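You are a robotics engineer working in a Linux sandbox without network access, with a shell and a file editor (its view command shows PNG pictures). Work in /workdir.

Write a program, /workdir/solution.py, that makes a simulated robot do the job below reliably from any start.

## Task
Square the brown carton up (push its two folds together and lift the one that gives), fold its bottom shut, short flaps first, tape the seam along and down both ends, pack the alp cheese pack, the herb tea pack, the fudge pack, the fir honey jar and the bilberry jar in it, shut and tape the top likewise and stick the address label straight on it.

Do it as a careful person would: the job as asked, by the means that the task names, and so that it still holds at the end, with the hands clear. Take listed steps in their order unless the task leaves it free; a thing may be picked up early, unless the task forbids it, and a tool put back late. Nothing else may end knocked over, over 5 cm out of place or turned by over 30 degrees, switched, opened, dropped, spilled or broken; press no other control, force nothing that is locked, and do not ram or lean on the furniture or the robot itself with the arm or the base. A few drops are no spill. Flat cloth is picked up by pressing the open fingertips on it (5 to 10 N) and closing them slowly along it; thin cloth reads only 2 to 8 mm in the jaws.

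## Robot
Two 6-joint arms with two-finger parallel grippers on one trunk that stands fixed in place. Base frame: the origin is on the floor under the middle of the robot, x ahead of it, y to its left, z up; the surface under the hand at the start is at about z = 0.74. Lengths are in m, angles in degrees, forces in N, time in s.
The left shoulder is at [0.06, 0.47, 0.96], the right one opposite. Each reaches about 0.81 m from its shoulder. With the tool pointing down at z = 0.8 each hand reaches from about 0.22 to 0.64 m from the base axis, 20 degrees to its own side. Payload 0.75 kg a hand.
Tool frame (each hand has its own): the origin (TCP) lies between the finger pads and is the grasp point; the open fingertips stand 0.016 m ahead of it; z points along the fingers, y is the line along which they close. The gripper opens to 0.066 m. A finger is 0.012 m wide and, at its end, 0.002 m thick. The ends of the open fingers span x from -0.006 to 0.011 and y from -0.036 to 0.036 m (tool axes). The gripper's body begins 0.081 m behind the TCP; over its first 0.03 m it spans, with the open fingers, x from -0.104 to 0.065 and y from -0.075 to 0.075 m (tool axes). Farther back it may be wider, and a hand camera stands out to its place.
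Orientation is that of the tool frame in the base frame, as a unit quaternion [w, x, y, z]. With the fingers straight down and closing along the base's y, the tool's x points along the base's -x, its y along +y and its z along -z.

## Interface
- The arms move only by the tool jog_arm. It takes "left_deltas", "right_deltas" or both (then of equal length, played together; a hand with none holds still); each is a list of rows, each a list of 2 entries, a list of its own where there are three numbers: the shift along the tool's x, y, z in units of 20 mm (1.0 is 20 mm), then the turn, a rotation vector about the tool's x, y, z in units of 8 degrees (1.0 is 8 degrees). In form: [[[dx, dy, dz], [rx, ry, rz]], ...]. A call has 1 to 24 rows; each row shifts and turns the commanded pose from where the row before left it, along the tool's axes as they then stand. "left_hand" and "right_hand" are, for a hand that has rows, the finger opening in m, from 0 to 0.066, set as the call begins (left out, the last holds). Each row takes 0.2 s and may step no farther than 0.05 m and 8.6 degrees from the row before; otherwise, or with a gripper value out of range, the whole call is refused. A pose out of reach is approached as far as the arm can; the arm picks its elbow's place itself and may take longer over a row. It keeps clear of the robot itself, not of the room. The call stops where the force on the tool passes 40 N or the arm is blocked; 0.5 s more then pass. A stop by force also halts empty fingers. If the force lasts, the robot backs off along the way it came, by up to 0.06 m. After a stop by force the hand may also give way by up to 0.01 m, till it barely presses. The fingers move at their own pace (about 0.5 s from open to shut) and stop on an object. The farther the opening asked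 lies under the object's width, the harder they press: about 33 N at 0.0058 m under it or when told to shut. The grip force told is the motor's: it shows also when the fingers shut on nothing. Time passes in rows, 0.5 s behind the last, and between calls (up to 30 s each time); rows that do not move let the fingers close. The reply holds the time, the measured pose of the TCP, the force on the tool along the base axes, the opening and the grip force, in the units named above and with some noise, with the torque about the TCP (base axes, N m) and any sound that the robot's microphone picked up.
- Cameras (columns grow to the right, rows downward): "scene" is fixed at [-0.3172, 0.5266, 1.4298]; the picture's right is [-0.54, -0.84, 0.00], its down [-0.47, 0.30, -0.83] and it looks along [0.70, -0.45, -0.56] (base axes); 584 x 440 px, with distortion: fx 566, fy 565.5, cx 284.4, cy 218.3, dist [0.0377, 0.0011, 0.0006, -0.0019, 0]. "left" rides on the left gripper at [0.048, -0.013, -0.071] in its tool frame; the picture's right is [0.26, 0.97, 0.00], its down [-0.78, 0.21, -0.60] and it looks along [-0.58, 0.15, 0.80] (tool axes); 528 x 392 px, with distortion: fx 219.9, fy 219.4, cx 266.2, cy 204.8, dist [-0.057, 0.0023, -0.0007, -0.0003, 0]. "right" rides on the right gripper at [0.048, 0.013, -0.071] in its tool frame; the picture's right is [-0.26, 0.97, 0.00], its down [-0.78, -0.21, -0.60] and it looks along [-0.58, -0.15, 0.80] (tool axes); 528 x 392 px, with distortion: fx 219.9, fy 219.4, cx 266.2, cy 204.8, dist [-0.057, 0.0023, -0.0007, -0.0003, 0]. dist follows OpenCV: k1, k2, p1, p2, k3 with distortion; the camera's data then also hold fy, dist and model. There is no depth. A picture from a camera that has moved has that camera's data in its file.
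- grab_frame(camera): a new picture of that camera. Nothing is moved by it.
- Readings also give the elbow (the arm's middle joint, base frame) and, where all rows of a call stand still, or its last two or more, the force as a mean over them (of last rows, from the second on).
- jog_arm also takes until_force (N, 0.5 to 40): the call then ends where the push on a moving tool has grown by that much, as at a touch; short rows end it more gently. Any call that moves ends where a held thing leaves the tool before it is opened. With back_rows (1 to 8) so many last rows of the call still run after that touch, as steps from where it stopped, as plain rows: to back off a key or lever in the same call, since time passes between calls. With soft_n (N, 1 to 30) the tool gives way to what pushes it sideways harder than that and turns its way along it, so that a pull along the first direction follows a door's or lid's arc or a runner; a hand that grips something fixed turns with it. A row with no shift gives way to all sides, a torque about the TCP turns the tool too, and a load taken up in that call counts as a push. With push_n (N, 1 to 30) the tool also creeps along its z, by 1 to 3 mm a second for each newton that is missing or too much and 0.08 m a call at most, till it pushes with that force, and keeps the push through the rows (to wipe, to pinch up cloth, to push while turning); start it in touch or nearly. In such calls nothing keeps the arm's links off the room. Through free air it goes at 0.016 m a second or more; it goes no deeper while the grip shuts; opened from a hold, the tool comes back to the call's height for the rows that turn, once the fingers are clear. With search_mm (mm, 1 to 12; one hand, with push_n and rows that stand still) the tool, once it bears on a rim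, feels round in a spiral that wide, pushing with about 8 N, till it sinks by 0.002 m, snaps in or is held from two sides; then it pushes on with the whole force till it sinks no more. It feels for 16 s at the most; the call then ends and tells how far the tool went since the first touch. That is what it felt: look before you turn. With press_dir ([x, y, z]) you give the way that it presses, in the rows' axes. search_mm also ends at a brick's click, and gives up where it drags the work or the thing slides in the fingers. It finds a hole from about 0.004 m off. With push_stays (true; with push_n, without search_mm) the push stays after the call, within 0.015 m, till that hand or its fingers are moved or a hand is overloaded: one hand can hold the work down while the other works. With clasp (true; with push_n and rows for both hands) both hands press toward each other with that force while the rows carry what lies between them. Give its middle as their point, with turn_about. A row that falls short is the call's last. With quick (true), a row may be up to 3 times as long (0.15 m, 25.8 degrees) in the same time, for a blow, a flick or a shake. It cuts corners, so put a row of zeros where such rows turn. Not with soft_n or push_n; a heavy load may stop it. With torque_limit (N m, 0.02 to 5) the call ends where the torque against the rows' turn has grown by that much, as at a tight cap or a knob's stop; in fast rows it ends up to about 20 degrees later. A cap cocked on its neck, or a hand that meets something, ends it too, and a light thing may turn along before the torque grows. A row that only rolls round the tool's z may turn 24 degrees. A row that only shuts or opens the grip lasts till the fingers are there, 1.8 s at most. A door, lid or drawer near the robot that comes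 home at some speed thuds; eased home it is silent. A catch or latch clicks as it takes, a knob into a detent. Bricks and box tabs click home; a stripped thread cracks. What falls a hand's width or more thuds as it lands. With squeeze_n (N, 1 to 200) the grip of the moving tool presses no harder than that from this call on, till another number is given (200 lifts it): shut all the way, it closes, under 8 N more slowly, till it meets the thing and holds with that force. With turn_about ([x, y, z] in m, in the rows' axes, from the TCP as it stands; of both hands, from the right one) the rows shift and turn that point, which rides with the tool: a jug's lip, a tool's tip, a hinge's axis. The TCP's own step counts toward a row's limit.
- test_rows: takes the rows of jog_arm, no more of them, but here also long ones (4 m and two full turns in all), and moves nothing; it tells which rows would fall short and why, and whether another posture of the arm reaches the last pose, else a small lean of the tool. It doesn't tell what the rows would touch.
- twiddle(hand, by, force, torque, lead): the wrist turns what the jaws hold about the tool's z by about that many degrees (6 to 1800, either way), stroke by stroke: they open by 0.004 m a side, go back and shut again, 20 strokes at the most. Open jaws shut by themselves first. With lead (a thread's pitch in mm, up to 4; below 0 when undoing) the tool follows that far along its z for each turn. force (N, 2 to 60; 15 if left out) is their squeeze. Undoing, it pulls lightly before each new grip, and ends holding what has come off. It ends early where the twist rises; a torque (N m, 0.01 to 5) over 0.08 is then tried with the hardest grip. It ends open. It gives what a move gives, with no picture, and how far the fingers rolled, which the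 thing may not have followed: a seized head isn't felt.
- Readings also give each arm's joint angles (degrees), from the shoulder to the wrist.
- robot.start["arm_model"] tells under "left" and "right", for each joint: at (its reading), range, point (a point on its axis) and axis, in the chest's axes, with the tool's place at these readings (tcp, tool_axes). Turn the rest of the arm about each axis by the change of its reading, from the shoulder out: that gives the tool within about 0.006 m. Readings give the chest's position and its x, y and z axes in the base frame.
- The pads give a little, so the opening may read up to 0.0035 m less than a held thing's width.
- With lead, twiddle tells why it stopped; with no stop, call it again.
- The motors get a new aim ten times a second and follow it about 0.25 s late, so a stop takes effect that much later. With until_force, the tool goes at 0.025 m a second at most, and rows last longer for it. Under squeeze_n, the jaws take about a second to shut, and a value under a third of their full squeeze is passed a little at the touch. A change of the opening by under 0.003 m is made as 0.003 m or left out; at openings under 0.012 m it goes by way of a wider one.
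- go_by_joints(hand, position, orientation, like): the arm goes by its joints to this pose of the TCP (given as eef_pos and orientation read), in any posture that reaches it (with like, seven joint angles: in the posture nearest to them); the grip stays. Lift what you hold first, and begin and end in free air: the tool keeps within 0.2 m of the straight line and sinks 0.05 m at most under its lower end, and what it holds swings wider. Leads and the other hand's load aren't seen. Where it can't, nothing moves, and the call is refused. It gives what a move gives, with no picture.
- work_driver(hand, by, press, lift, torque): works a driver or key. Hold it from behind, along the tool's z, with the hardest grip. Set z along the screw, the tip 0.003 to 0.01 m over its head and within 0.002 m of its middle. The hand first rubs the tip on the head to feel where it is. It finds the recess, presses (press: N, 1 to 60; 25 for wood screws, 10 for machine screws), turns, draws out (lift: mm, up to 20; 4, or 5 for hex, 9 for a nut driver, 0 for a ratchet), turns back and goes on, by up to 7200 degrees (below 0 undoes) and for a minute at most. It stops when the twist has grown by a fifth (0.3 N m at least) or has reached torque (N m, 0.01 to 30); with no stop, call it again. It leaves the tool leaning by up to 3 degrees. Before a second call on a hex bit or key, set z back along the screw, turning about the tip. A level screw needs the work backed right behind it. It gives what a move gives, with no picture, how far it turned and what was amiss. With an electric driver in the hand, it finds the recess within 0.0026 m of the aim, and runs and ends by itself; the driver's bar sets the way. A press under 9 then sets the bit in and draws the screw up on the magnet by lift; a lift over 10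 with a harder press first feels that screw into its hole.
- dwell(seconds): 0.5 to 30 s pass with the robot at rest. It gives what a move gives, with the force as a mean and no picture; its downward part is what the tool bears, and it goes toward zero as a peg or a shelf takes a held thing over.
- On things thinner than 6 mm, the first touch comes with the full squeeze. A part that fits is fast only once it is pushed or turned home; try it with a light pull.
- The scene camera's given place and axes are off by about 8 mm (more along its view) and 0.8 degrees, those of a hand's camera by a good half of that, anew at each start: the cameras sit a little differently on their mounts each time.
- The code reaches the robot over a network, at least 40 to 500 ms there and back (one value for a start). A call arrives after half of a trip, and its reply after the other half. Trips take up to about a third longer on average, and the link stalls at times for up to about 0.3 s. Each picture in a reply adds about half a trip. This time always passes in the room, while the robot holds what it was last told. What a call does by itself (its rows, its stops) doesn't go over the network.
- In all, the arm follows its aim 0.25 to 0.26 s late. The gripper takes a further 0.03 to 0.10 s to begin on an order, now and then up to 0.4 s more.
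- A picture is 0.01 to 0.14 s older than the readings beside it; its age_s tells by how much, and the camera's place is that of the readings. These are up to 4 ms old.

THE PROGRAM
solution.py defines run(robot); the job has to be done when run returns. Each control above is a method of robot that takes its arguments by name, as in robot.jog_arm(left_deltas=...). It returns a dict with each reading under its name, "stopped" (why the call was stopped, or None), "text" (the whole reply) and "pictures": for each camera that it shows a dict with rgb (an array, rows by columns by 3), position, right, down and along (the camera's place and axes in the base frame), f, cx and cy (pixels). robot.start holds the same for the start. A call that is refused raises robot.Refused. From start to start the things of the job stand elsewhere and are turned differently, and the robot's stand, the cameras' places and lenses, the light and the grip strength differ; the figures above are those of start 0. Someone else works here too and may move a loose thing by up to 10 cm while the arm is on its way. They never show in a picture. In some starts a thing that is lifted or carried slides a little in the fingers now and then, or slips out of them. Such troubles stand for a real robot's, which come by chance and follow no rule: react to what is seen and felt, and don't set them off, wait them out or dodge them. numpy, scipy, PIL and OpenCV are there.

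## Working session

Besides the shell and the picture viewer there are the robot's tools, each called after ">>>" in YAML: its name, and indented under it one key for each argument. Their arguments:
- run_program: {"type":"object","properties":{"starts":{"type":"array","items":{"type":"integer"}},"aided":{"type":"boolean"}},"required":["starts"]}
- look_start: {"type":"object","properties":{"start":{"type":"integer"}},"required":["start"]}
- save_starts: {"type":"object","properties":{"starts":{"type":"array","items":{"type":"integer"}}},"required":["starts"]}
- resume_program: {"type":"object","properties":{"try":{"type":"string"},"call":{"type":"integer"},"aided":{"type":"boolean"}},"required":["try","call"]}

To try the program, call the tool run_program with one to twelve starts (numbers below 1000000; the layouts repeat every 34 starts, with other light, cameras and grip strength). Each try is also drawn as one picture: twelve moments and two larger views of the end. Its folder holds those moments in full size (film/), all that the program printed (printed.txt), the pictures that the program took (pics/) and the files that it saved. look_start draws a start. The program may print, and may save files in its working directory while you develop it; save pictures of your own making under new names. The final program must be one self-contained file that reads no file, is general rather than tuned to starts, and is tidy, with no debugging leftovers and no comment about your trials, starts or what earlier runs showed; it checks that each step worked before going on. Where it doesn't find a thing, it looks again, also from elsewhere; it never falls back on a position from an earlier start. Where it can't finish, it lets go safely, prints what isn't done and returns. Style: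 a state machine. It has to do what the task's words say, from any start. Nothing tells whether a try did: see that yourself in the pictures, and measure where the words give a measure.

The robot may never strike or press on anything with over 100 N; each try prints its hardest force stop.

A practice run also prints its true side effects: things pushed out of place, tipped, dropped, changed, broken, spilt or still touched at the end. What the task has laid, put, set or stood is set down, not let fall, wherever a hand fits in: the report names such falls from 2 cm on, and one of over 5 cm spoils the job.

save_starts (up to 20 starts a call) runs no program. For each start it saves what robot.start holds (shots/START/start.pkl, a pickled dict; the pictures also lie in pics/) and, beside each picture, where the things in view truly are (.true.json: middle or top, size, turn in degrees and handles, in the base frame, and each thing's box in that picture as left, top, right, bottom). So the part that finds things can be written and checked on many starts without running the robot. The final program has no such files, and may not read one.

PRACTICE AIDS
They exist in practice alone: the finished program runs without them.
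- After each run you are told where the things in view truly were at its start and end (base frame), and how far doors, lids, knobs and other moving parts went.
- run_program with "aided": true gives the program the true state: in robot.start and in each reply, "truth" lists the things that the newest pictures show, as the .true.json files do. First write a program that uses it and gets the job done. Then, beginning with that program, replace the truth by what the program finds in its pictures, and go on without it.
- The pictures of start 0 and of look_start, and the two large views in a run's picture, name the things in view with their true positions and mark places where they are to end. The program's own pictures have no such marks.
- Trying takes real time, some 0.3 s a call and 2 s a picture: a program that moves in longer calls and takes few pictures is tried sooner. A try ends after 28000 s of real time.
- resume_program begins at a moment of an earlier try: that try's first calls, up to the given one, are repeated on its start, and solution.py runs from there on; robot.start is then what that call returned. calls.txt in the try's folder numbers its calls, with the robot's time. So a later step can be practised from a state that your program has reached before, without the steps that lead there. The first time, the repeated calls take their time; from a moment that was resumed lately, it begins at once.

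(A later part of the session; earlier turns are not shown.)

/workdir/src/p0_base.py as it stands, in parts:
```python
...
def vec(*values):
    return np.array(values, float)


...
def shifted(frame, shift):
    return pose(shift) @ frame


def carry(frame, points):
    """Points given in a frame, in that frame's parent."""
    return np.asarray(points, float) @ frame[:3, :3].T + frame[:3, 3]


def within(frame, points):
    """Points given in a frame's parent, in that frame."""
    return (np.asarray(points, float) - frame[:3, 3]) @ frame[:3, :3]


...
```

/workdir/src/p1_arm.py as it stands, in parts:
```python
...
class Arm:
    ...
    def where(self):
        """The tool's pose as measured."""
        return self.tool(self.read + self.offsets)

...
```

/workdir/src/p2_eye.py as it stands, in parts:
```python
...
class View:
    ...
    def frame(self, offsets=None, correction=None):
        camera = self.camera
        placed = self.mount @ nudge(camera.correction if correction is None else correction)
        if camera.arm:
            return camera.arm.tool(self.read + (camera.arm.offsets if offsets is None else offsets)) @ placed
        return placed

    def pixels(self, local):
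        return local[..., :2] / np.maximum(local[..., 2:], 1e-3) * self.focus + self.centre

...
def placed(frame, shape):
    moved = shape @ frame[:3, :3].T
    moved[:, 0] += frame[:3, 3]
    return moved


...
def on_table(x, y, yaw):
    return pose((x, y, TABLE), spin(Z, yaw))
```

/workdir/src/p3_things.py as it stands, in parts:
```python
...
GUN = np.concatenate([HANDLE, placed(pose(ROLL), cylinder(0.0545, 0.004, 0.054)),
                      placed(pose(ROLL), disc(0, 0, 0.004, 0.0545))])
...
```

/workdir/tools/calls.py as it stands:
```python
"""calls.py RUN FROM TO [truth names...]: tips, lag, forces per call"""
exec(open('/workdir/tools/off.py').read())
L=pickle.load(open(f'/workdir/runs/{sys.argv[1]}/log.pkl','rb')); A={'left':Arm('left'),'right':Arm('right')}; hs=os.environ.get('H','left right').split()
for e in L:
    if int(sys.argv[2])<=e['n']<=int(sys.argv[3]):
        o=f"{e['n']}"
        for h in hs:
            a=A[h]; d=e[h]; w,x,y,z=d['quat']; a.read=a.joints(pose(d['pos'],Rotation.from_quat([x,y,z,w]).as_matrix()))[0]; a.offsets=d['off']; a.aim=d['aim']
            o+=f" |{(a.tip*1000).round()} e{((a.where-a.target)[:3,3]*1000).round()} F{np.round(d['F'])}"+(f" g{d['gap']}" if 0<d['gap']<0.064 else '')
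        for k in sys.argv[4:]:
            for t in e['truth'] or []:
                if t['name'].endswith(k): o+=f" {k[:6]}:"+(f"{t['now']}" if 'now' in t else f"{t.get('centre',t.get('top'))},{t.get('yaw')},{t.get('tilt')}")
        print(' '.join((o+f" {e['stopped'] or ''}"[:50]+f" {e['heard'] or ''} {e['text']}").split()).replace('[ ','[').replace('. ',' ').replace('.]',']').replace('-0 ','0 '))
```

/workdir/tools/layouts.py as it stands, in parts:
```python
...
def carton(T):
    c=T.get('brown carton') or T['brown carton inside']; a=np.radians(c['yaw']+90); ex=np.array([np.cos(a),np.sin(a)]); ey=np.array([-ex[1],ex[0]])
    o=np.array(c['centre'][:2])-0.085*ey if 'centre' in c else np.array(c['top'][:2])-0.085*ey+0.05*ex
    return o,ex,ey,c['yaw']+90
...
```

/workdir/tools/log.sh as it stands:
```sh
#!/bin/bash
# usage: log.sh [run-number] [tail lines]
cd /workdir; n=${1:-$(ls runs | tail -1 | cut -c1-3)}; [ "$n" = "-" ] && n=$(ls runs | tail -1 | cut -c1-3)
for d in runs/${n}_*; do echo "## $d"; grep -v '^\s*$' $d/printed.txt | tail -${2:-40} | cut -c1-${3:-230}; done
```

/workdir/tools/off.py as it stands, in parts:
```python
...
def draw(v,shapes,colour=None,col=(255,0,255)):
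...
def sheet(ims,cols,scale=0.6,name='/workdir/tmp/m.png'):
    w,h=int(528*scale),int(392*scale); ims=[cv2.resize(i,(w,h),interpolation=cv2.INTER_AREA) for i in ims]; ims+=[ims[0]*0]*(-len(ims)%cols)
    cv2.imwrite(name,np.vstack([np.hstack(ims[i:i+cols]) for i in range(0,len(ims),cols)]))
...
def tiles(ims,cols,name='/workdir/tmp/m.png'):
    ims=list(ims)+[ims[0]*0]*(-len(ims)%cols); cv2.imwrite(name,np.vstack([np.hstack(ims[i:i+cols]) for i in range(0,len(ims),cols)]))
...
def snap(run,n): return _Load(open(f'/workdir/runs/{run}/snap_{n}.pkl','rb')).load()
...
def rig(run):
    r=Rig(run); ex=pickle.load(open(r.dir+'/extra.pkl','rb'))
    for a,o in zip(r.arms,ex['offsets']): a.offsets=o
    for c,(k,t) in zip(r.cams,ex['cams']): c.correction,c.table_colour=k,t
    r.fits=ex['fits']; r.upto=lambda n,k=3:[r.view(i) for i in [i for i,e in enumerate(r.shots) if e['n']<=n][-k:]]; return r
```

>>> run_program:
  starts: [4,8,19]
  aided: true

```text
start 4: the program ran to its end; ended at 111 s after 71 calls; force stops 0; side effects: none; picture: runs/057_start4/film.png
truly, at the start (base frame, m): brown carton middle [0.271, 0.074, 0.742], turned -78.0 degrees; alp cheese pack middle [0.249, 0.256, 0.761], turned 179.0 degrees; brown carton inside top [0.222, 0.064, 0.828], turned -78.0 degrees; herb tea pack middle [0.317, 0.451, 0.762], turned -71.0 degrees; fudge pack middle [0.364, 0.299, 0.756], turned -11.0 degrees; fir honey jar middle [0.474, 0.462, 0.764], turned -168.0 degrees; bilberry jar middle [0.515, 0.333, 0.764], turned -174.0 degrees; address label middle [0.265, -0.484, 0.815], turned -121.0 degrees; brown carton back top flap middle [0.402, -0.072, 0.752], turned to 0.0 degrees (shut 90.0, open 0.0); brown carton back wall middle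 [0.305, -0.092, 0.752], turned to 178.0 degrees (shut 90.0, open 0.0); brown carton front top flap middle [0.368, 0.095, 0.742], turned to 0.0 degrees (shut 90.0, open 0.0); brown carton left top flap middle [0.357, 0.128, 0.749], turned to 0.0 degrees (shut 90.0, open 0.0); brown carton left wall middle [0.264, 0.109, 0.749], turned to 2.0 degrees (shut 90.0, open 0.0); brown carton back bottom flap middle [0.209, -0.112, 0.752], turned to 0.0 degrees (shut 90.0, open 0.0); brown carton left bottom flap middle [0.171, 0.089, 0.749], turned to 0.0 degrees (shut 90.0, open 0.0); leaflet middle [0.702, 0.076, 0.873], turned -95.0 degrees
truly, at the end (base frame, m): brown carton middle [0.349, 0.014, 0.742], turned -86.0 degrees; alp cheese pack middle [0.249, 0.256, 0.761], turned 179.0 degrees; brown carton inside top [0.299, 0.011, 0.828], turned -86.0 degrees; herb tea pack middle [0.317, 0.451, 0.762], turned -71.0 degrees; fudge pack middle [0.364, 0.299, 0.756], turned -11.0 degrees; fir honey jar middle [0.474, 0.462, 0.764], turned -168.0 degrees; bilberry jar middle [0.515, 0.333, 0.764], turned -174.0 degrees; address label middle [0.265, -0.484, 0.815], turned -121.0 degrees; brown carton left wall middle [0.346, 0.049, 0.749], turned to 2.0 degrees (shut 90.0, open 0.0); brown carton back wall middle [0.36, -0.156, 0.752], turned to 178.0 degrees (shut 90.0, open 0.0); brown carton left top flap middle [0.441, 0.055, 0.749], turned to 0.0 degrees (shut 90.0, open 0.0); brown carton left bottom flap middle [0.252, 0.043, 0.749], turned to 0.0 degrees (shut 90.0, open 0.0); brown carton back bottom flap middle [0.261, -0.162, 0.752], turned to 0.0 degrees (shut 90.0, open 0.0); brown carton back top flap middle [0.458, -0.149, 0.752], turned to 0.0 degrees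 (shut 90.0, open 0.0); brown carton front bottom flap middle [0.25, 0.008, 0.742], turned to 0.0 degrees (shut 90.0, open 0.0); red tape gun middle [0.466, -0.327, 0.769], turned 0.0 degrees
truly, parts that move: brown carton back top flap turns from 90 (shut) to 0 (open) degrees: 0 at the start, 0 to 0 on the way, 0 at the end; brown carton back wall turns from 90 (shut) to 0 (open) degrees: 178 at the start, 178 to 178 on the way, 178 at the end; brown carton front top flap turns from 90 (shut) to 0 (open) degrees: 0 at the start, 0 to 0 on the way, 0 at the end; brown carton left top flap turns from 90 (shut) to 0 (open) degrees: 0 at the start, 0 to 0 on the way, 0 at the end; brown carton left wall turns from 90 (shut) to 0 (open) degrees: 2 at the start, 2 to 2 on the way, 2 at the end; brown carton back bottom flap turns from 90 (shut) to 0 (open) degrees: 0 at the start, 0 to 0 on the way, 0 at the end; brown carton left bottom flap turns from 90 (shut) to 0 (open) degrees: 0 at the start, 0 to 0 on the way, 0 at the end; brown carton front bottom flap turns from 90 (shut) to 0 (open) degrees: 0 at the start, 0 to 0 on the way, 0 at the end

start 8: the program ran to its end; ended at 320 s after 183 calls; force stops 0; side effects: w tape gun is still touched; picture: runs/057_start8/film.png
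truly, at the start (base frame, m): brown carton middle [0.307, -0.055, 0.742], turned -59.0 degrees; alp cheese pack middle [0.343, 0.34, 0.761], turned 3.0 degrees; brown carton inside top [0.265, -0.081, 0.828], turned -59.0 degrees; herb tea pack middle [0.582, 0.154, 0.762], turned -50.0 degrees; fudge pack middle [0.334, 0.189, 0.756], turned 69.0 degrees; fir honey jar middle [0.227, 0.194, 0.764], turned -135.0 degrees; bilberry jar middle [0.426, 0.223, 0.764], turned -172.0 degrees; address label middle [0.289, -0.568, 0.815], turned -72.0 degrees; brown carton back wall middle [0.395, -0.201, 0.752], turned to 178.0 degrees (shut 90.0, open 0.0); brown carton back top flap middle [0.479, -0.15, 0.752], turned to 0.0 degrees (shut 90.0, open 0.0); brown carton back bottom flap middle [0.31, -0.252, 0.752], turned to 0.0 degrees (shut 90.0, open 0.0); red tape gun middle [0.469, -0.379, 0.769], turned 10.0 degrees; brown carton left top flap middle [0.371, 0.024, 0.749], turned to 0.0 degrees (shut 90.0, open 0.0); brown carton front top flap middle [0.392, -0.004, 0.742], turned to 0.0 degrees (shut 90.0, open 0.0); brown carton left wall middle [0.289, -0.025, 0.749], turned to 2.0 degrees (shut 90.0, open 0.0); brown carton front bottom flap middle [0.222, -0.106, 0.742], turned to 0.0 degrees (shut 90.0, open 0.0)
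truly, at the end (base frame, m): brown carton middle [0.324, -0.125, 0.881], turned -20.0 degrees; alp cheese pack middle [0.343, 0.34, 0.761], turned 3.0 degrees; brown carton inside top [0.354, -0.044, 0.931], turned -20.0 degrees; herb tea pack middle [0.582, 0.154, 0.762], turned -50.0 degrees; fudge pack middle [0.334, 0.189, 0.756], turned 69.0 degrees; fir honey jar middle [0.227, 0.194, 0.764], turned -135.0 degrees; bilberry jar middle [0.426, 0.223, 0.764], turned -172.0 degrees; address label middle [0.289, -0.568, 0.815], turned -72.0 degrees; red tape gun middle [0.562, -0.127, 1.057], turned 96.0 degrees; brown carton back bottom flap middle [0.369, 0.01, 0.967], turned to 46.5 degrees (shut 90.0, open 0.0); brown carton right bottom flap middle [0.425, -0.071, 0.934], turned to 88.7 degrees (shut 90.0, open 0.0); brown carton right wall middle [0.466, -0.085, 0.881], turned to 91.6 degrees (shut 90.0, open 0.0); brown carton front bottom flap middle [0.335, -0.094, 0.965], turned to 49.0 degrees (shut 90.0, open 0.0); brown carton back wall middle [0.38, 0.04, 0.881], turned to 88.4 degrees (shut 90.0, open 0.0); brown carton left bottom flap middle [0.278, -0.014, 0.934], turned to 88.6 degrees (shut 90.0, open 0.0); brown carton right top flap middle [0.466, -0.085, 0.787], turned to -0.0 degrees (shut 90.0, open 0.0)
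truly, parts that move: brown carton back wall turns from 90 (shut) to 0 (open) degrees: 178 at the start, 45 to 178 on the way, 88.4 at the end; brown carton back top flap turns from 90 (shut) to 0 (open) degrees: 0 at the start, 0 to 2.4 on the way, 0.4 at the end; brown carton back bottom flap turns from 90 (shut) to 0 (open) degrees: 0 at the start, -2.6 to 81.7 on the way, 46.5 at the end; brown carton left top flap turns from 90 (shut) to 0 (open) degrees: 0 at the start, 0 to 0 on the way, 0 at the end; brown carton front top flap turns from 90 (shut) to 0 (open) degrees: 0 at the start, 0 to 1.4 on the way, 1.4 at the end; brown carton left wall turns from 90 (shut) to 0 (open) degrees: 2 at the start, 2 to 135 on the way, 91.6 at the end; brown carton front bottom flap turns from 90 (shut) to 0 (open) degrees: 0 at the start, -1.4 to 85.7 on the way, 49 at the end; brown carton left bottom flap turns from 90 (shut) to 0 (open) degrees: 0 at the start, 0 to 142.9 on the way, 88.6 at the end

start 19: the program ran to its end; ended at 184 s after 112 calls; force stops 0; side effects: w carton left bottom is still touched; w carton right bottom is still touched; picture: runs/057_start19/film.png
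truly, at the start (base frame, m): brown carton middle [0.454, 0.193, 0.742], turned -85.0 degrees; alp cheese pack middle [0.413, 0.384, 0.761], turned 50.0 degrees; brown carton inside top [0.404, 0.189, 0.828], turned -85.0 degrees; herb tea pack middle [0.594, 0.365, 0.762], turned -34.0 degrees; fudge pack middle [0.616, 0.505, 0.756], turned 20.0 degrees; fir honey jar middle [0.458, 0.491, 0.764], turned 47.0 degrees; bilberry jar middle [0.714, 0.472, 0.764], turned -84.0 degrees; address label middle [0.527, -0.366, 0.815], turned -110.0 degrees; brown carton back bottom flap middle [0.37, 0.015, 0.752], turned to 0.0 degrees (shut 90.0, open 0.0); brown carton front bottom flap middle [0.355, 0.185, 0.742], turned to 0.0 degrees (shut 90.0, open 0.0); brown carton back wall middle [0.468, 0.023, 0.752], turned to 178.0 degrees (shut 90.0, open 0.0); brown carton left bottom flap middle [0.356, 0.22, 0.749], turned to 0.0 degrees (shut 90.0, open 0.0); brown carton left wall middle [0.451, 0.228, 0.749], turned to 2.0 degrees (shut 90.0, open 0.0); brown carton back top flap middle [0.567, 0.032, 0.752], turned to 0.0 degrees (shut 90.0, open 0.0); brown carton front top flap middle [0.552, 0.201, 0.742], turned to 0.0 degrees (shut 90.0, open 0.0); brown carton left top flap middle [0.546, 0.236, 0.749], turned to 0.0 degrees (shut 90.0, open 0.0)
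truly, at the end (base frame, m): brown carton middle [0.36, -0.078, 0.881], turned -35.0 degrees; alp cheese pack middle [0.413, 0.384, 0.761], turned 50.0 degrees; brown carton inside top [0.41, -0.007, 0.931], turned -35.0 degrees; herb tea pack middle [0.594, 0.365, 0.762], turned -34.0 degrees; fudge pack middle [0.616, 0.505, 0.756], turned 20.0 degrees; fir honey jar middle [0.458, 0.491, 0.764], turned 47.0 degrees; bilberry jar middle [0.714, 0.472, 0.764], turned -84.0 degrees; address label middle [0.527, -0.366, 0.815], turned -110.0 degrees; brown carton left bottom flap middle [0.338, 0.043, 0.961], turned to 50.5 degrees (shut 90.0, open 0.0); brown carton right bottom flap middle [0.484, -0.058, 0.961], turned to 49.4 degrees (shut 90.0, open 0.0); brown carton back bottom flap middle [0.461, 0.063, 0.98], turned to 0.3 degrees (shut 90.0, open 0.0); brown carton left wall middle [0.311, 0.062, 0.881], turned to 89.3 degrees (shut 90.0, open 0.0); brown carton front bottom flap middle [0.36, -0.078, 0.98], turned to 0.2 degrees (shut 90.0, open 0.0); brown carton right wall middle [0.511, -0.077, 0.881], turned to 89.3 degrees (shut 90.0, open 0.0); brown carton back wall middle [0.461, 0.063, 0.881], turned to 90.7 degrees (shut 90.0, open 0.0); brown carton left top flap middle [0.311, 0.062, 0.787], turned to 0.0 degrees (shut 90.0, open 0.0)
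truly, parts that move: brown carton back bottom flap turns from 90 (shut) to 0 (open) degrees: 0 at the start, -2.8 to 0.5 on the way, 0.3 at the end; brown carton front bottom flap turns from 90 (shut) to 0 (open) degrees: 0 at the start, 0 to 0.2 on the way, 0.2 at the end; brown carton back wall turns from 90 (shut) to 0 (open) degrees: 178 at the start, 45 to 178 on the way, 90.7 at the end; brown carton left bottom flap turns from 90 (shut) to 0 (open) degrees: 0 at the start, 0 to 50.5 on the way, 50.5 at the end; brown carton left wall turns from 90 (shut) to 0 (open) degrees: 2 at the start, 2 to 135 on the way, 89.3 at the end; brown carton back top flap turns from 90 (shut) to 0 (open) degrees: 0 at the start, 0 to 0 on the way, 0 at the end; brown carton front top flap turns from 90 (shut) to 0 (open) degrees: 0 at the start, 0 to 0.3 on the way, 0.3 at the end; brown carton left top flap turns from 90 (shut) to 0 (open) degrees: 0 at the start, 0 to 0 on the way, 0 at the end
```

```bash
cd /workdir; bash tools/log.sh - 60 200 | grep -v "confirm\|dict_val\| flat \|survey"; python tools/calls.py 057_start19 110 113;  python tools/calls.py 057_start4 61 71
```

```text
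## runs/057_start19
[37 54s] make_room
[53 84s] square
[66 96s] table [0 0 -0.001] [0 0 -0.001]
[72 106s] lag 0.0019 28.6
[84 136s] true_up
[88 138s] box [0.472 0.055 0.828] az 87 sh 91 [0 0 0 0] sup 0.71 | true [0.467 0.052 0.829] az 87 up 0.00 bW89 lW91 rW91
[88 138s] box [0.472 0.055 0.828] az 87 sh 91 [1 1 0 1] sup 0.71 | true [0.467 0.052 0.829] az 87 up 0.00 bW89 lW91 rW91
[88 138s] stand_up
[102 170s] fold_short_flaps
[106 173s] box [0.417 0.001 0.882] az 144 sh 89 [2 2 -0 -1] sup 0.60 | true [0.408 -0.002 0.881] az 144 up -1.00 bW92 lW88 rW88
[106 173s] box [0.417 0.001 0.882] az 144 sh 89 [2 1 1 0] sup 0.60 | true [0.408 -0.002 0.881] az 144 up -1.00 bW92 lW88 rW88
[106 173s] box [0.416 0.001 0.882] az 144 sh 89 [2 1 0 -0] sup 0.63 | true [0.408 -0.002 0.881] az 144 up -1.00 bW92 lW88 rW88
[106 173s] right 2 (-0.03, 38, -45, 180)
[106 173s] left 0 (0, 18, 45, 225)
EXC Trouble('a pose was out of reach') [('drive', 1738), ('step', 1668), ('fold_short_flaps', 1602), ('push_flaps', 1587), ('move', 405), ('play', 373), ('send', 388)]
calls 112 real 229s cpu 19s
## runs/057_start4
[37 54s] make_room
[52 87s] square
[65 101s] table [0 0 0] [0 0 0.001]
[71 111s] lag -0.0218 2.0
EXC Trouble('a finger slipped off its fold') [('drive', 1738), ('step', 1668), ('square', 1428), ('<genexpr>', 1428), ('gives', 1411)]
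calls 71 real 135s cpu 16s
## runs/057_start8
[36 52s] make_room
[39 75s] thing tape gun [0.621 -0.405 9.701] [0.76 0.58] ([0.469, -0.379, 0.769], 10.0)
[51 91s] thing tape gun [0.6 -0.528 -13.432] [0.7 0.66] ([0.47, -0.443, 0.769], -14.0)
[66 113s] square
[79 127s] table [0 0 0.002] [0 0 0.001]
[85 136s] lag -0.001 31.1
[96 163s] true_up
[100 166s] box [0.356 -0.107 0.828] az 97 sh 91 [-0 0 0 -0] sup 0.90 | true [0.361 -0.106 0.829] az 97 up -0.00 bW90 lW90 rW90
[100 166s] box [0.357 -0.107 0.828] az 97 sh 91 [-0 0 0 -0] sup 0.89 | true [0.361 -0.106 0.829] az 97 up -0.00 bW90 lW90 rW90
[100 166s] stand_up
[114 196s] fold_short_flaps
[118 199s] box [0.349 -0.057 0.882] az 146 sh 89 [0 1 1 1] sup 0.80 | true [0.352 -0.055 0.881] az 145 up -1.00 bW92 lW88 rW88
[118 199s] right 2 (0, 8, -45, 270)
[118 199s] left 0 (0, 8, -45, 315)
[127 222s] held [0.358 -0.059 0.881] az 144 up -1.00 bT2 bW92 lB143 lW88 rB132 rW88 [array([4., 1., 1]), array([-6., 5., -2])]
[134 232s] box [0.353 -0.061 0.882] az 144 sh 87 [85 -1 82 -1] sup 0.77 | true [0.357 -0.06 0.881] az 143 up -1.00 bW92 lB86 lW88 rB79 rW88
[134 232s] right 2 (-0.03, 18, -45, 270)
[134 232s] left 0 (0, 8, -45, 315)
[144 260s] held [0.354 -0.056 0.881] az 144 up -1.00 bT2 bW93 lB138 lW87 rB144 rW87 [array([2., 1., 1]), array([-3., 5., 1])]
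[151 269s] box [0.352 -0.059 0.882] az 143 sh 88 [85 -1 90 -0] sup 0.82 | true [0.356 -0.058 0.881] az 143 up -1.00 bW92 lB86 lW88 rB89 rW88
[151 269s] fold_long_flaps
[155 271s] box [0.352 -0.059 0.882] az 143 sh 87 [85 -0 90 -0] sup 0.80 | true [0.356 -0.058 0.881] az 143 up -1.00 bW92 lB86 lW88 rB89 rW88
[155 271s] right 1 (-0.02, 30, -45, 225)
[155 271s] left 3 (0.05, 30, -45, 315)
[162 288s] held [0.353 -0.042 0.881] az 160 up -1.00 bB82 bW88 fB86 lB90 lW92 rB90 rW92 [array([5., 0., 10]), array([-1., 3., 4])]
[168 293s] box [0.354 -0.056 0.882] az 151 sh 90 [90 65 90 61] sup 0.28 | true [0.352 -0.042 0.881] az 160 up -1.00 bB46 bW88 fB49 lB89 lW92 rB89
[168 293s] box [0.348 -0.044 0.882] az 160 sh 92 [90 60 90 53] sup 0.81 | true [0.352 -0.042 0.881] az 160 up -1.00 bB46 bW88 fB49 lB89 lW92 rB89
[168 293s] tape
[171 298s] thing tape gun [0.599 -0.53 -13.767] [0.74 0.75] ([0.47, -0.443, 0.769], -14.0)
[183 320s] gun true [-176 5 -25] own [-175 3 -31] axis [0.01 1 -0.02] box [352 -43 881] 160 up 1.000 [46, 49] F [0 1 -2] [4 -1 -2]
[183 320s] end
calls 183 real 387s cpu 32s
111 |[297 87 992] e[-1 1 -1] F[0 -1 3] |[554 -59 1007] e[0 2 13] F[5 6 8]
112 |[353 43 972] e[13 -12 69] F[-5 7 2] |[502 -24 979] e[-9 6 77] F[1 -3 2] time: 184.3 left_eef_pos: [0.3411, 0.0442, 0.9864] left_orientation: [0.116, -0.329, 0.935, -0.07] left_contact_force: [-5.3, 6.6, 2.2] left_moment: [0.16, 0.09, 0.05] left_finger_gap: 0.0 left_finger_force: 25.8 left_joint angles: [61.1, 23.8, 0.0, 72.2, -12.2, 74.1, 102.2] left_elbow: [0.1452, 0.316, 1.21] left hand out of reach, approached as far as the arm can: row 10 (row 10: the arm would meet the other arm; short by 0.008 m and 0.0 degrees) right_eef_pos: [0.4894, -0.0352, 0.9909] right_orientation: [-0.233, 0.71, -0.625, 0.226] right_contact_force: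 [1.0, -2.6, 2.4] right_moment: [0.06,
62 |[347 163 745] e[2 -1 2] F[-2 2 2] |[365 -227 754] e[2 3 3] F[-2 -2 2]
63 |[346 163 741] e[1 -2 2] F[-2 3 2] |[365 -227 750] e[2 3 3] F[-4 -2 2]
64 |[347 163 741] e[2 -2 5] F[-4 7 10] |[366 -227 750] e[3 3 6] F[-10 -8 18]
65 |[347 163 741] e[2 -2 0] F[3 -2 -3] |[365 -229 750] e[2 2 0] F[-1 -1 -3]
66 |[347 163 741] e[2 -2 0] F[4 -1 -4] |[366 -227 762] e[3 3 3] F[1 1 -3]
67 |[347 151 746] e[2 -6 5] F[-2 2 2] |[365 -213 763] e[2 10 5] F[-3 -2 2]
68 |[348 143 746] e[3 -8 6] F[-4 4 1] |[365 -203 773] e[3 12 4] F[-1 0 -3]
69 |[348 137 749] e[3 -13 8] F[-3 4 0] |[366 -197 776] e[4 17 7] F[0 -1 -2]
70 |[348 137 749] e[3 -13 8] F[-2 2 1] |[366 -193 803] e[4 15 6] F[0 -1 -3]
71 |[349 139 748] e[3 -12 8] F[0 -1 2] |[361 -182 844] e[0 10 3] F[0 0 -3]
```

```bash
cd /workdir; python tools/calls.py 057_start8 78 84; python tools/calls.py 057_start19 65 71; head -c 1500 runs/057_start8/calls.txt; ls runs/057_start8 | head -30
```

```text
78 |[341 39 742] e[2 -3 11] F[-6 12 13] |[406 -349 749] e[0 0 6] F[-5 -4 17]
79 |[339 42 743] e[0 0 1] F[4 -4 -3] |[405 -348 750] e[0 0 1] F[3 0 -3]
80 |[338 42 743] e[0 0 0] F[3 -3 -3] |[405 -348 758] e[-1 0 0] F[2 1 -3]
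81 |[343 34 746] e[3 -1 4] F[-5 14 4] |[403 -342 759] e[-2 -2 0] F[0 -8 1]
82 |[344 33 745] e[4 0 3] F[-6 14 2] |[403 -343 768] e[-2 -1 -0] F[0 -10 -3]
83 |[345 31 746] e[5 -2 4] F[-6 20 1] |[404 -344 770] e[-1 -2 1] F[3 -16 -2]
84 |[345 30 746] e[5 -3 4] F[-4 15 0] |[405 -339 798] e[1 -3 1] F[1 -14 -2]
65 |[470 313 739] e[-1 -1 4] F[-9 5 11] |[468 -82 747] e[3 3 8] F[-6 -7 9]
66 |[470 313 739] e[0 -1 0] F[3 0 -1] |[467 -83 747] e[2 2 -0] F[2 1 -2]
67 |[470 313 739] e[0 -1 0] F[4 0 -3] |[468 -82 754] e[2 2 -3] F[4 4 -3]
68 |[474 308 741] e[2 2 2] F[-3 9 1] |[468 -76 756] e[3 0 -0] F[-1 -11 2]
69 |[474 307 741] e[3 0 2] F[1 10 0] |[466 -76 760] e[2 0 -7] F[-2 -10 -3]
70 |[474 309 741] e[3 1 2] F[0 16 0] |[468 -75 762] e[3 2 -4] F[3 -14 -2]
71 |[475 309 741] e[3 1 2] F[-2 12 1] |[468 -70 789] e[4 1 -6] F[-1 -14 -1]
1 5.4 s jog_arm
2 10.0 s jog_arm
3 10.2 s grab_frame
4 10.3 s grab_frame
5 12.8 s jog_arm
6 12.9 s grab_frame
7 13.1 s grab_frame
8 17.8 s jog_arm
9 17.9 s grab_frame
10 18.1 s grab_frame
11 21.1 s jog_arm
12 21.2 s grab_frame
13 21.4 s grab_frame
14 25.5 s jog_arm
15 25.6 s grab_frame
16 25.8 s grab_frame
17 29.7 s jog_arm
18 29.8 s grab_frame
19 29.9 s grab_frame
20 30.1 s grab_frame
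21 34.0 s jog_arm
22 34.1 s grab_frame
23 34.3 s grab_frame
24 40.0 s jog_arm
25 41.4 s jog_arm
26 41.5 s grab_frame
27 41.7 s grab_frame
28 44.6 s jog_arm
29 44.7 s grab_frame
30 44.9 s grab_frame
31 47.2 s jog_arm
32 47.3 s grab_frame
33 47.4 s grab_frame
34 51.5 s jog_arm
35 51.6 s grab_frame
36 51.8 s grab_frame
37 75.0 s jog_arm
38 75.1 s grab_frame
39 75.3 s grab_frame
40 78.1 s jog_arm
41 78.2 s grab_frame
42 78.3 s grab_frame
43 78.5 s grab_frame
44 80.7 s jog_arm
45 82.5 s jog_arm
46 85.3 s jog_arm
47 87.2 s jog_arm
48 88.8 s jog_arm
49 90.6 s jog_arm
50 90.7 s grab_frame
51 90.9 s grab_frame
52 96.3 s jog_arm
53 96.4 s grab_frame
54 96.5 s grab_frame
55 96.7 s grab_frame
56 98.5 s jog_arm
57 99.5 s jog_arm
58 100.6 s jog_arm
59 101.5 s jog_arm
60 102.5 s jog_arm
61 107.1 s jog_arm
62 108.7 s jog_arm
63 112.6 s jog_arm
64 112.7 s grab_frame
65 112.9 s grab_frame
66 113.1 s grab_frame
67 114.9 s jog_arm
68 115.0 s grab_frame
69 115.2 s grab_frame
70 115.4 s grab_frame
71 120.2 s jog_arm
72 120.3 s grab_frame
73 120.5 s grab_frame
74 120.6 s grab_frame
75 122.8 s jog_arm
76 123.8 s jog_acalls.txt
extra.pkl
film
film.png
log.pkl
pics
printed.txt
shots.pkl
snap_0.pkl
snap_100.pkl
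snap_114.pkl
snap_151.pkl
snap_168.pkl
snap_183.pkl
snap_36.pkl
snap_66.pkl
snap_96.pkl
solution.py
```

```bash
cd /workdir; cat > tmp/a.py <<'E'
exec(open('/workdir/tools/off.py').read())
r=rig('057_start8'); j=snap('057_start8',183); V=r.upto(183,2)
G=j.right.where@j.held
sheet([draw(v,[j.carton.shape,placed(G,GUN)]) for v in V]+[v.rgb[...,::-1] for v in V],2,1.3)
E
python tmp/a.py
```

```text
(no output)
```

View /workdir/tmp/m.png

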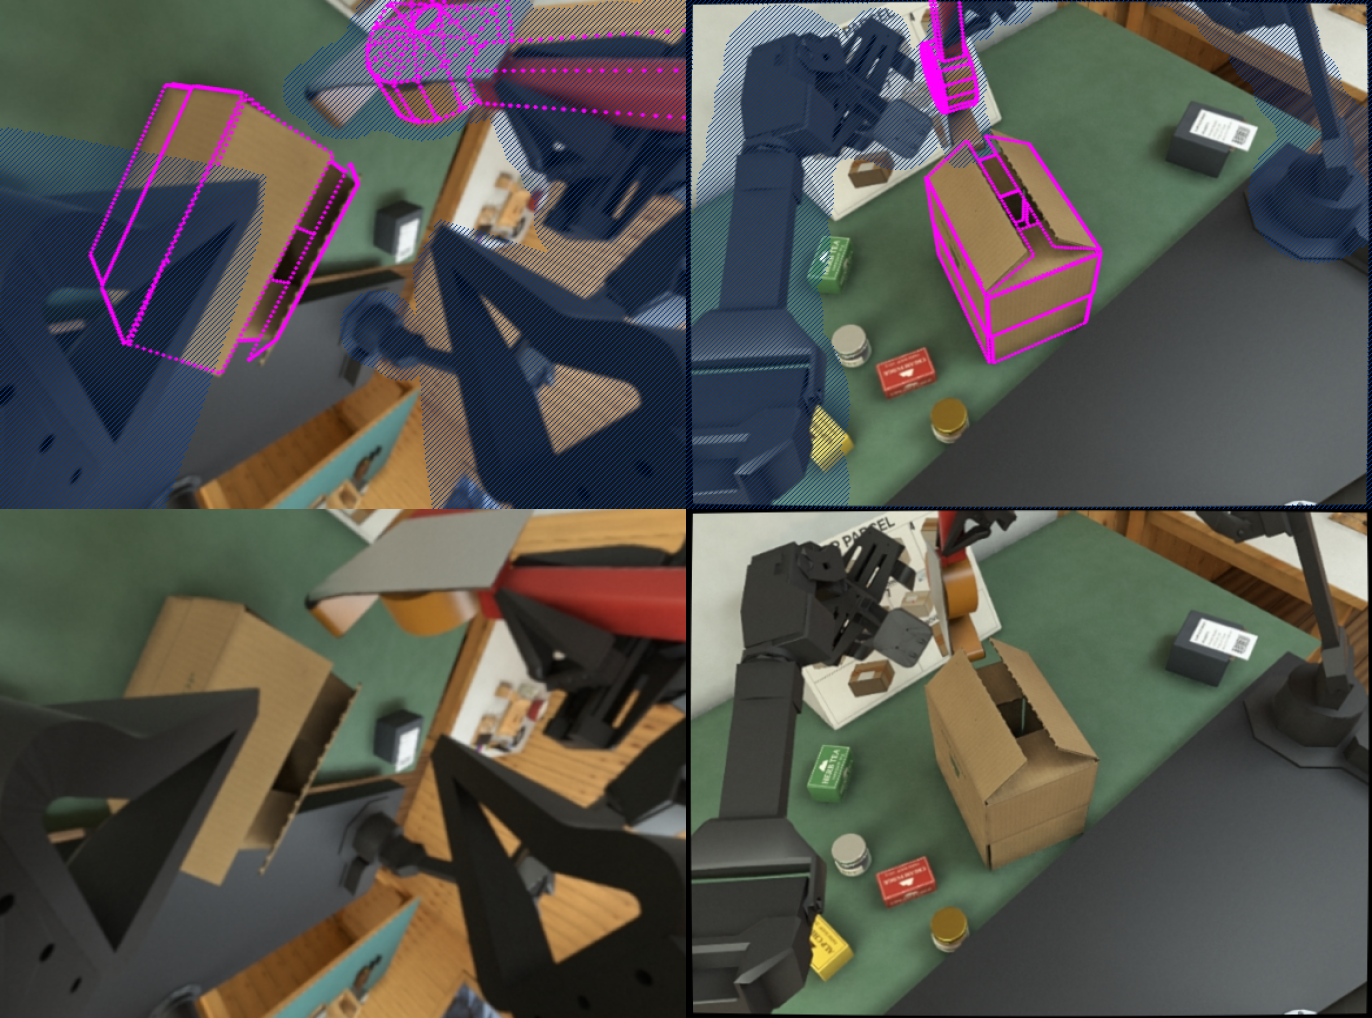

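```bash
cd /workdir; cat > tmp/a.py <<'E'
exec(open('/workdir/tools/off.py').read())
r=rig('057_start8'); j=snap('057_start8',183)
def ortho(v,G,z,flip=False):
    xs=np.arange(-0.22,0.03,0.0004); ys=np.arange(0.13,-0.04,-0.0004)
    P=carry(G,np.stack(np.broadcast_arrays(xs[None],ys[:,None],z),-1)); u=v.pixels(within(v.frame(),P)).astype(np.float32)
    im=cv2.remap(np.ascontiguousarray(v.rgb[...,::-1]),u[...,0],u[...,1],cv2.INTER_CUBIC)
    for x in np.arange(-0.2,0.03,0.02):
        for y in np.arange(-0.02,0.13,0.02): cv2.circle(im,(int((x+0.22)/0.0004),int((0.13-y)/0.0004)),3 if abs(x)+abs(y)<1e-6 else 1,(255,255,0),-1)
    return im
V=r.upto(183,2); G=shifted(j.right.where@j.held,j.carton.frame[:3,:3]@vec(-.001,.002,.006))
v=r.upto(171,2)[0]; G0=on_table(0.599,-0.53,-13.767)
r2=rig('056_start8'); v2=r2.upto(39,2)[0]; G2=on_table(0.621,-0.406,9.687)
tiles([ortho(V[0],G,0),ortho(v,G0,0.003),ortho(v,G0,0.054),ortho(v2,G2,0.003)],2)
E
python tmp/a.py
```

```text
(no output)
```

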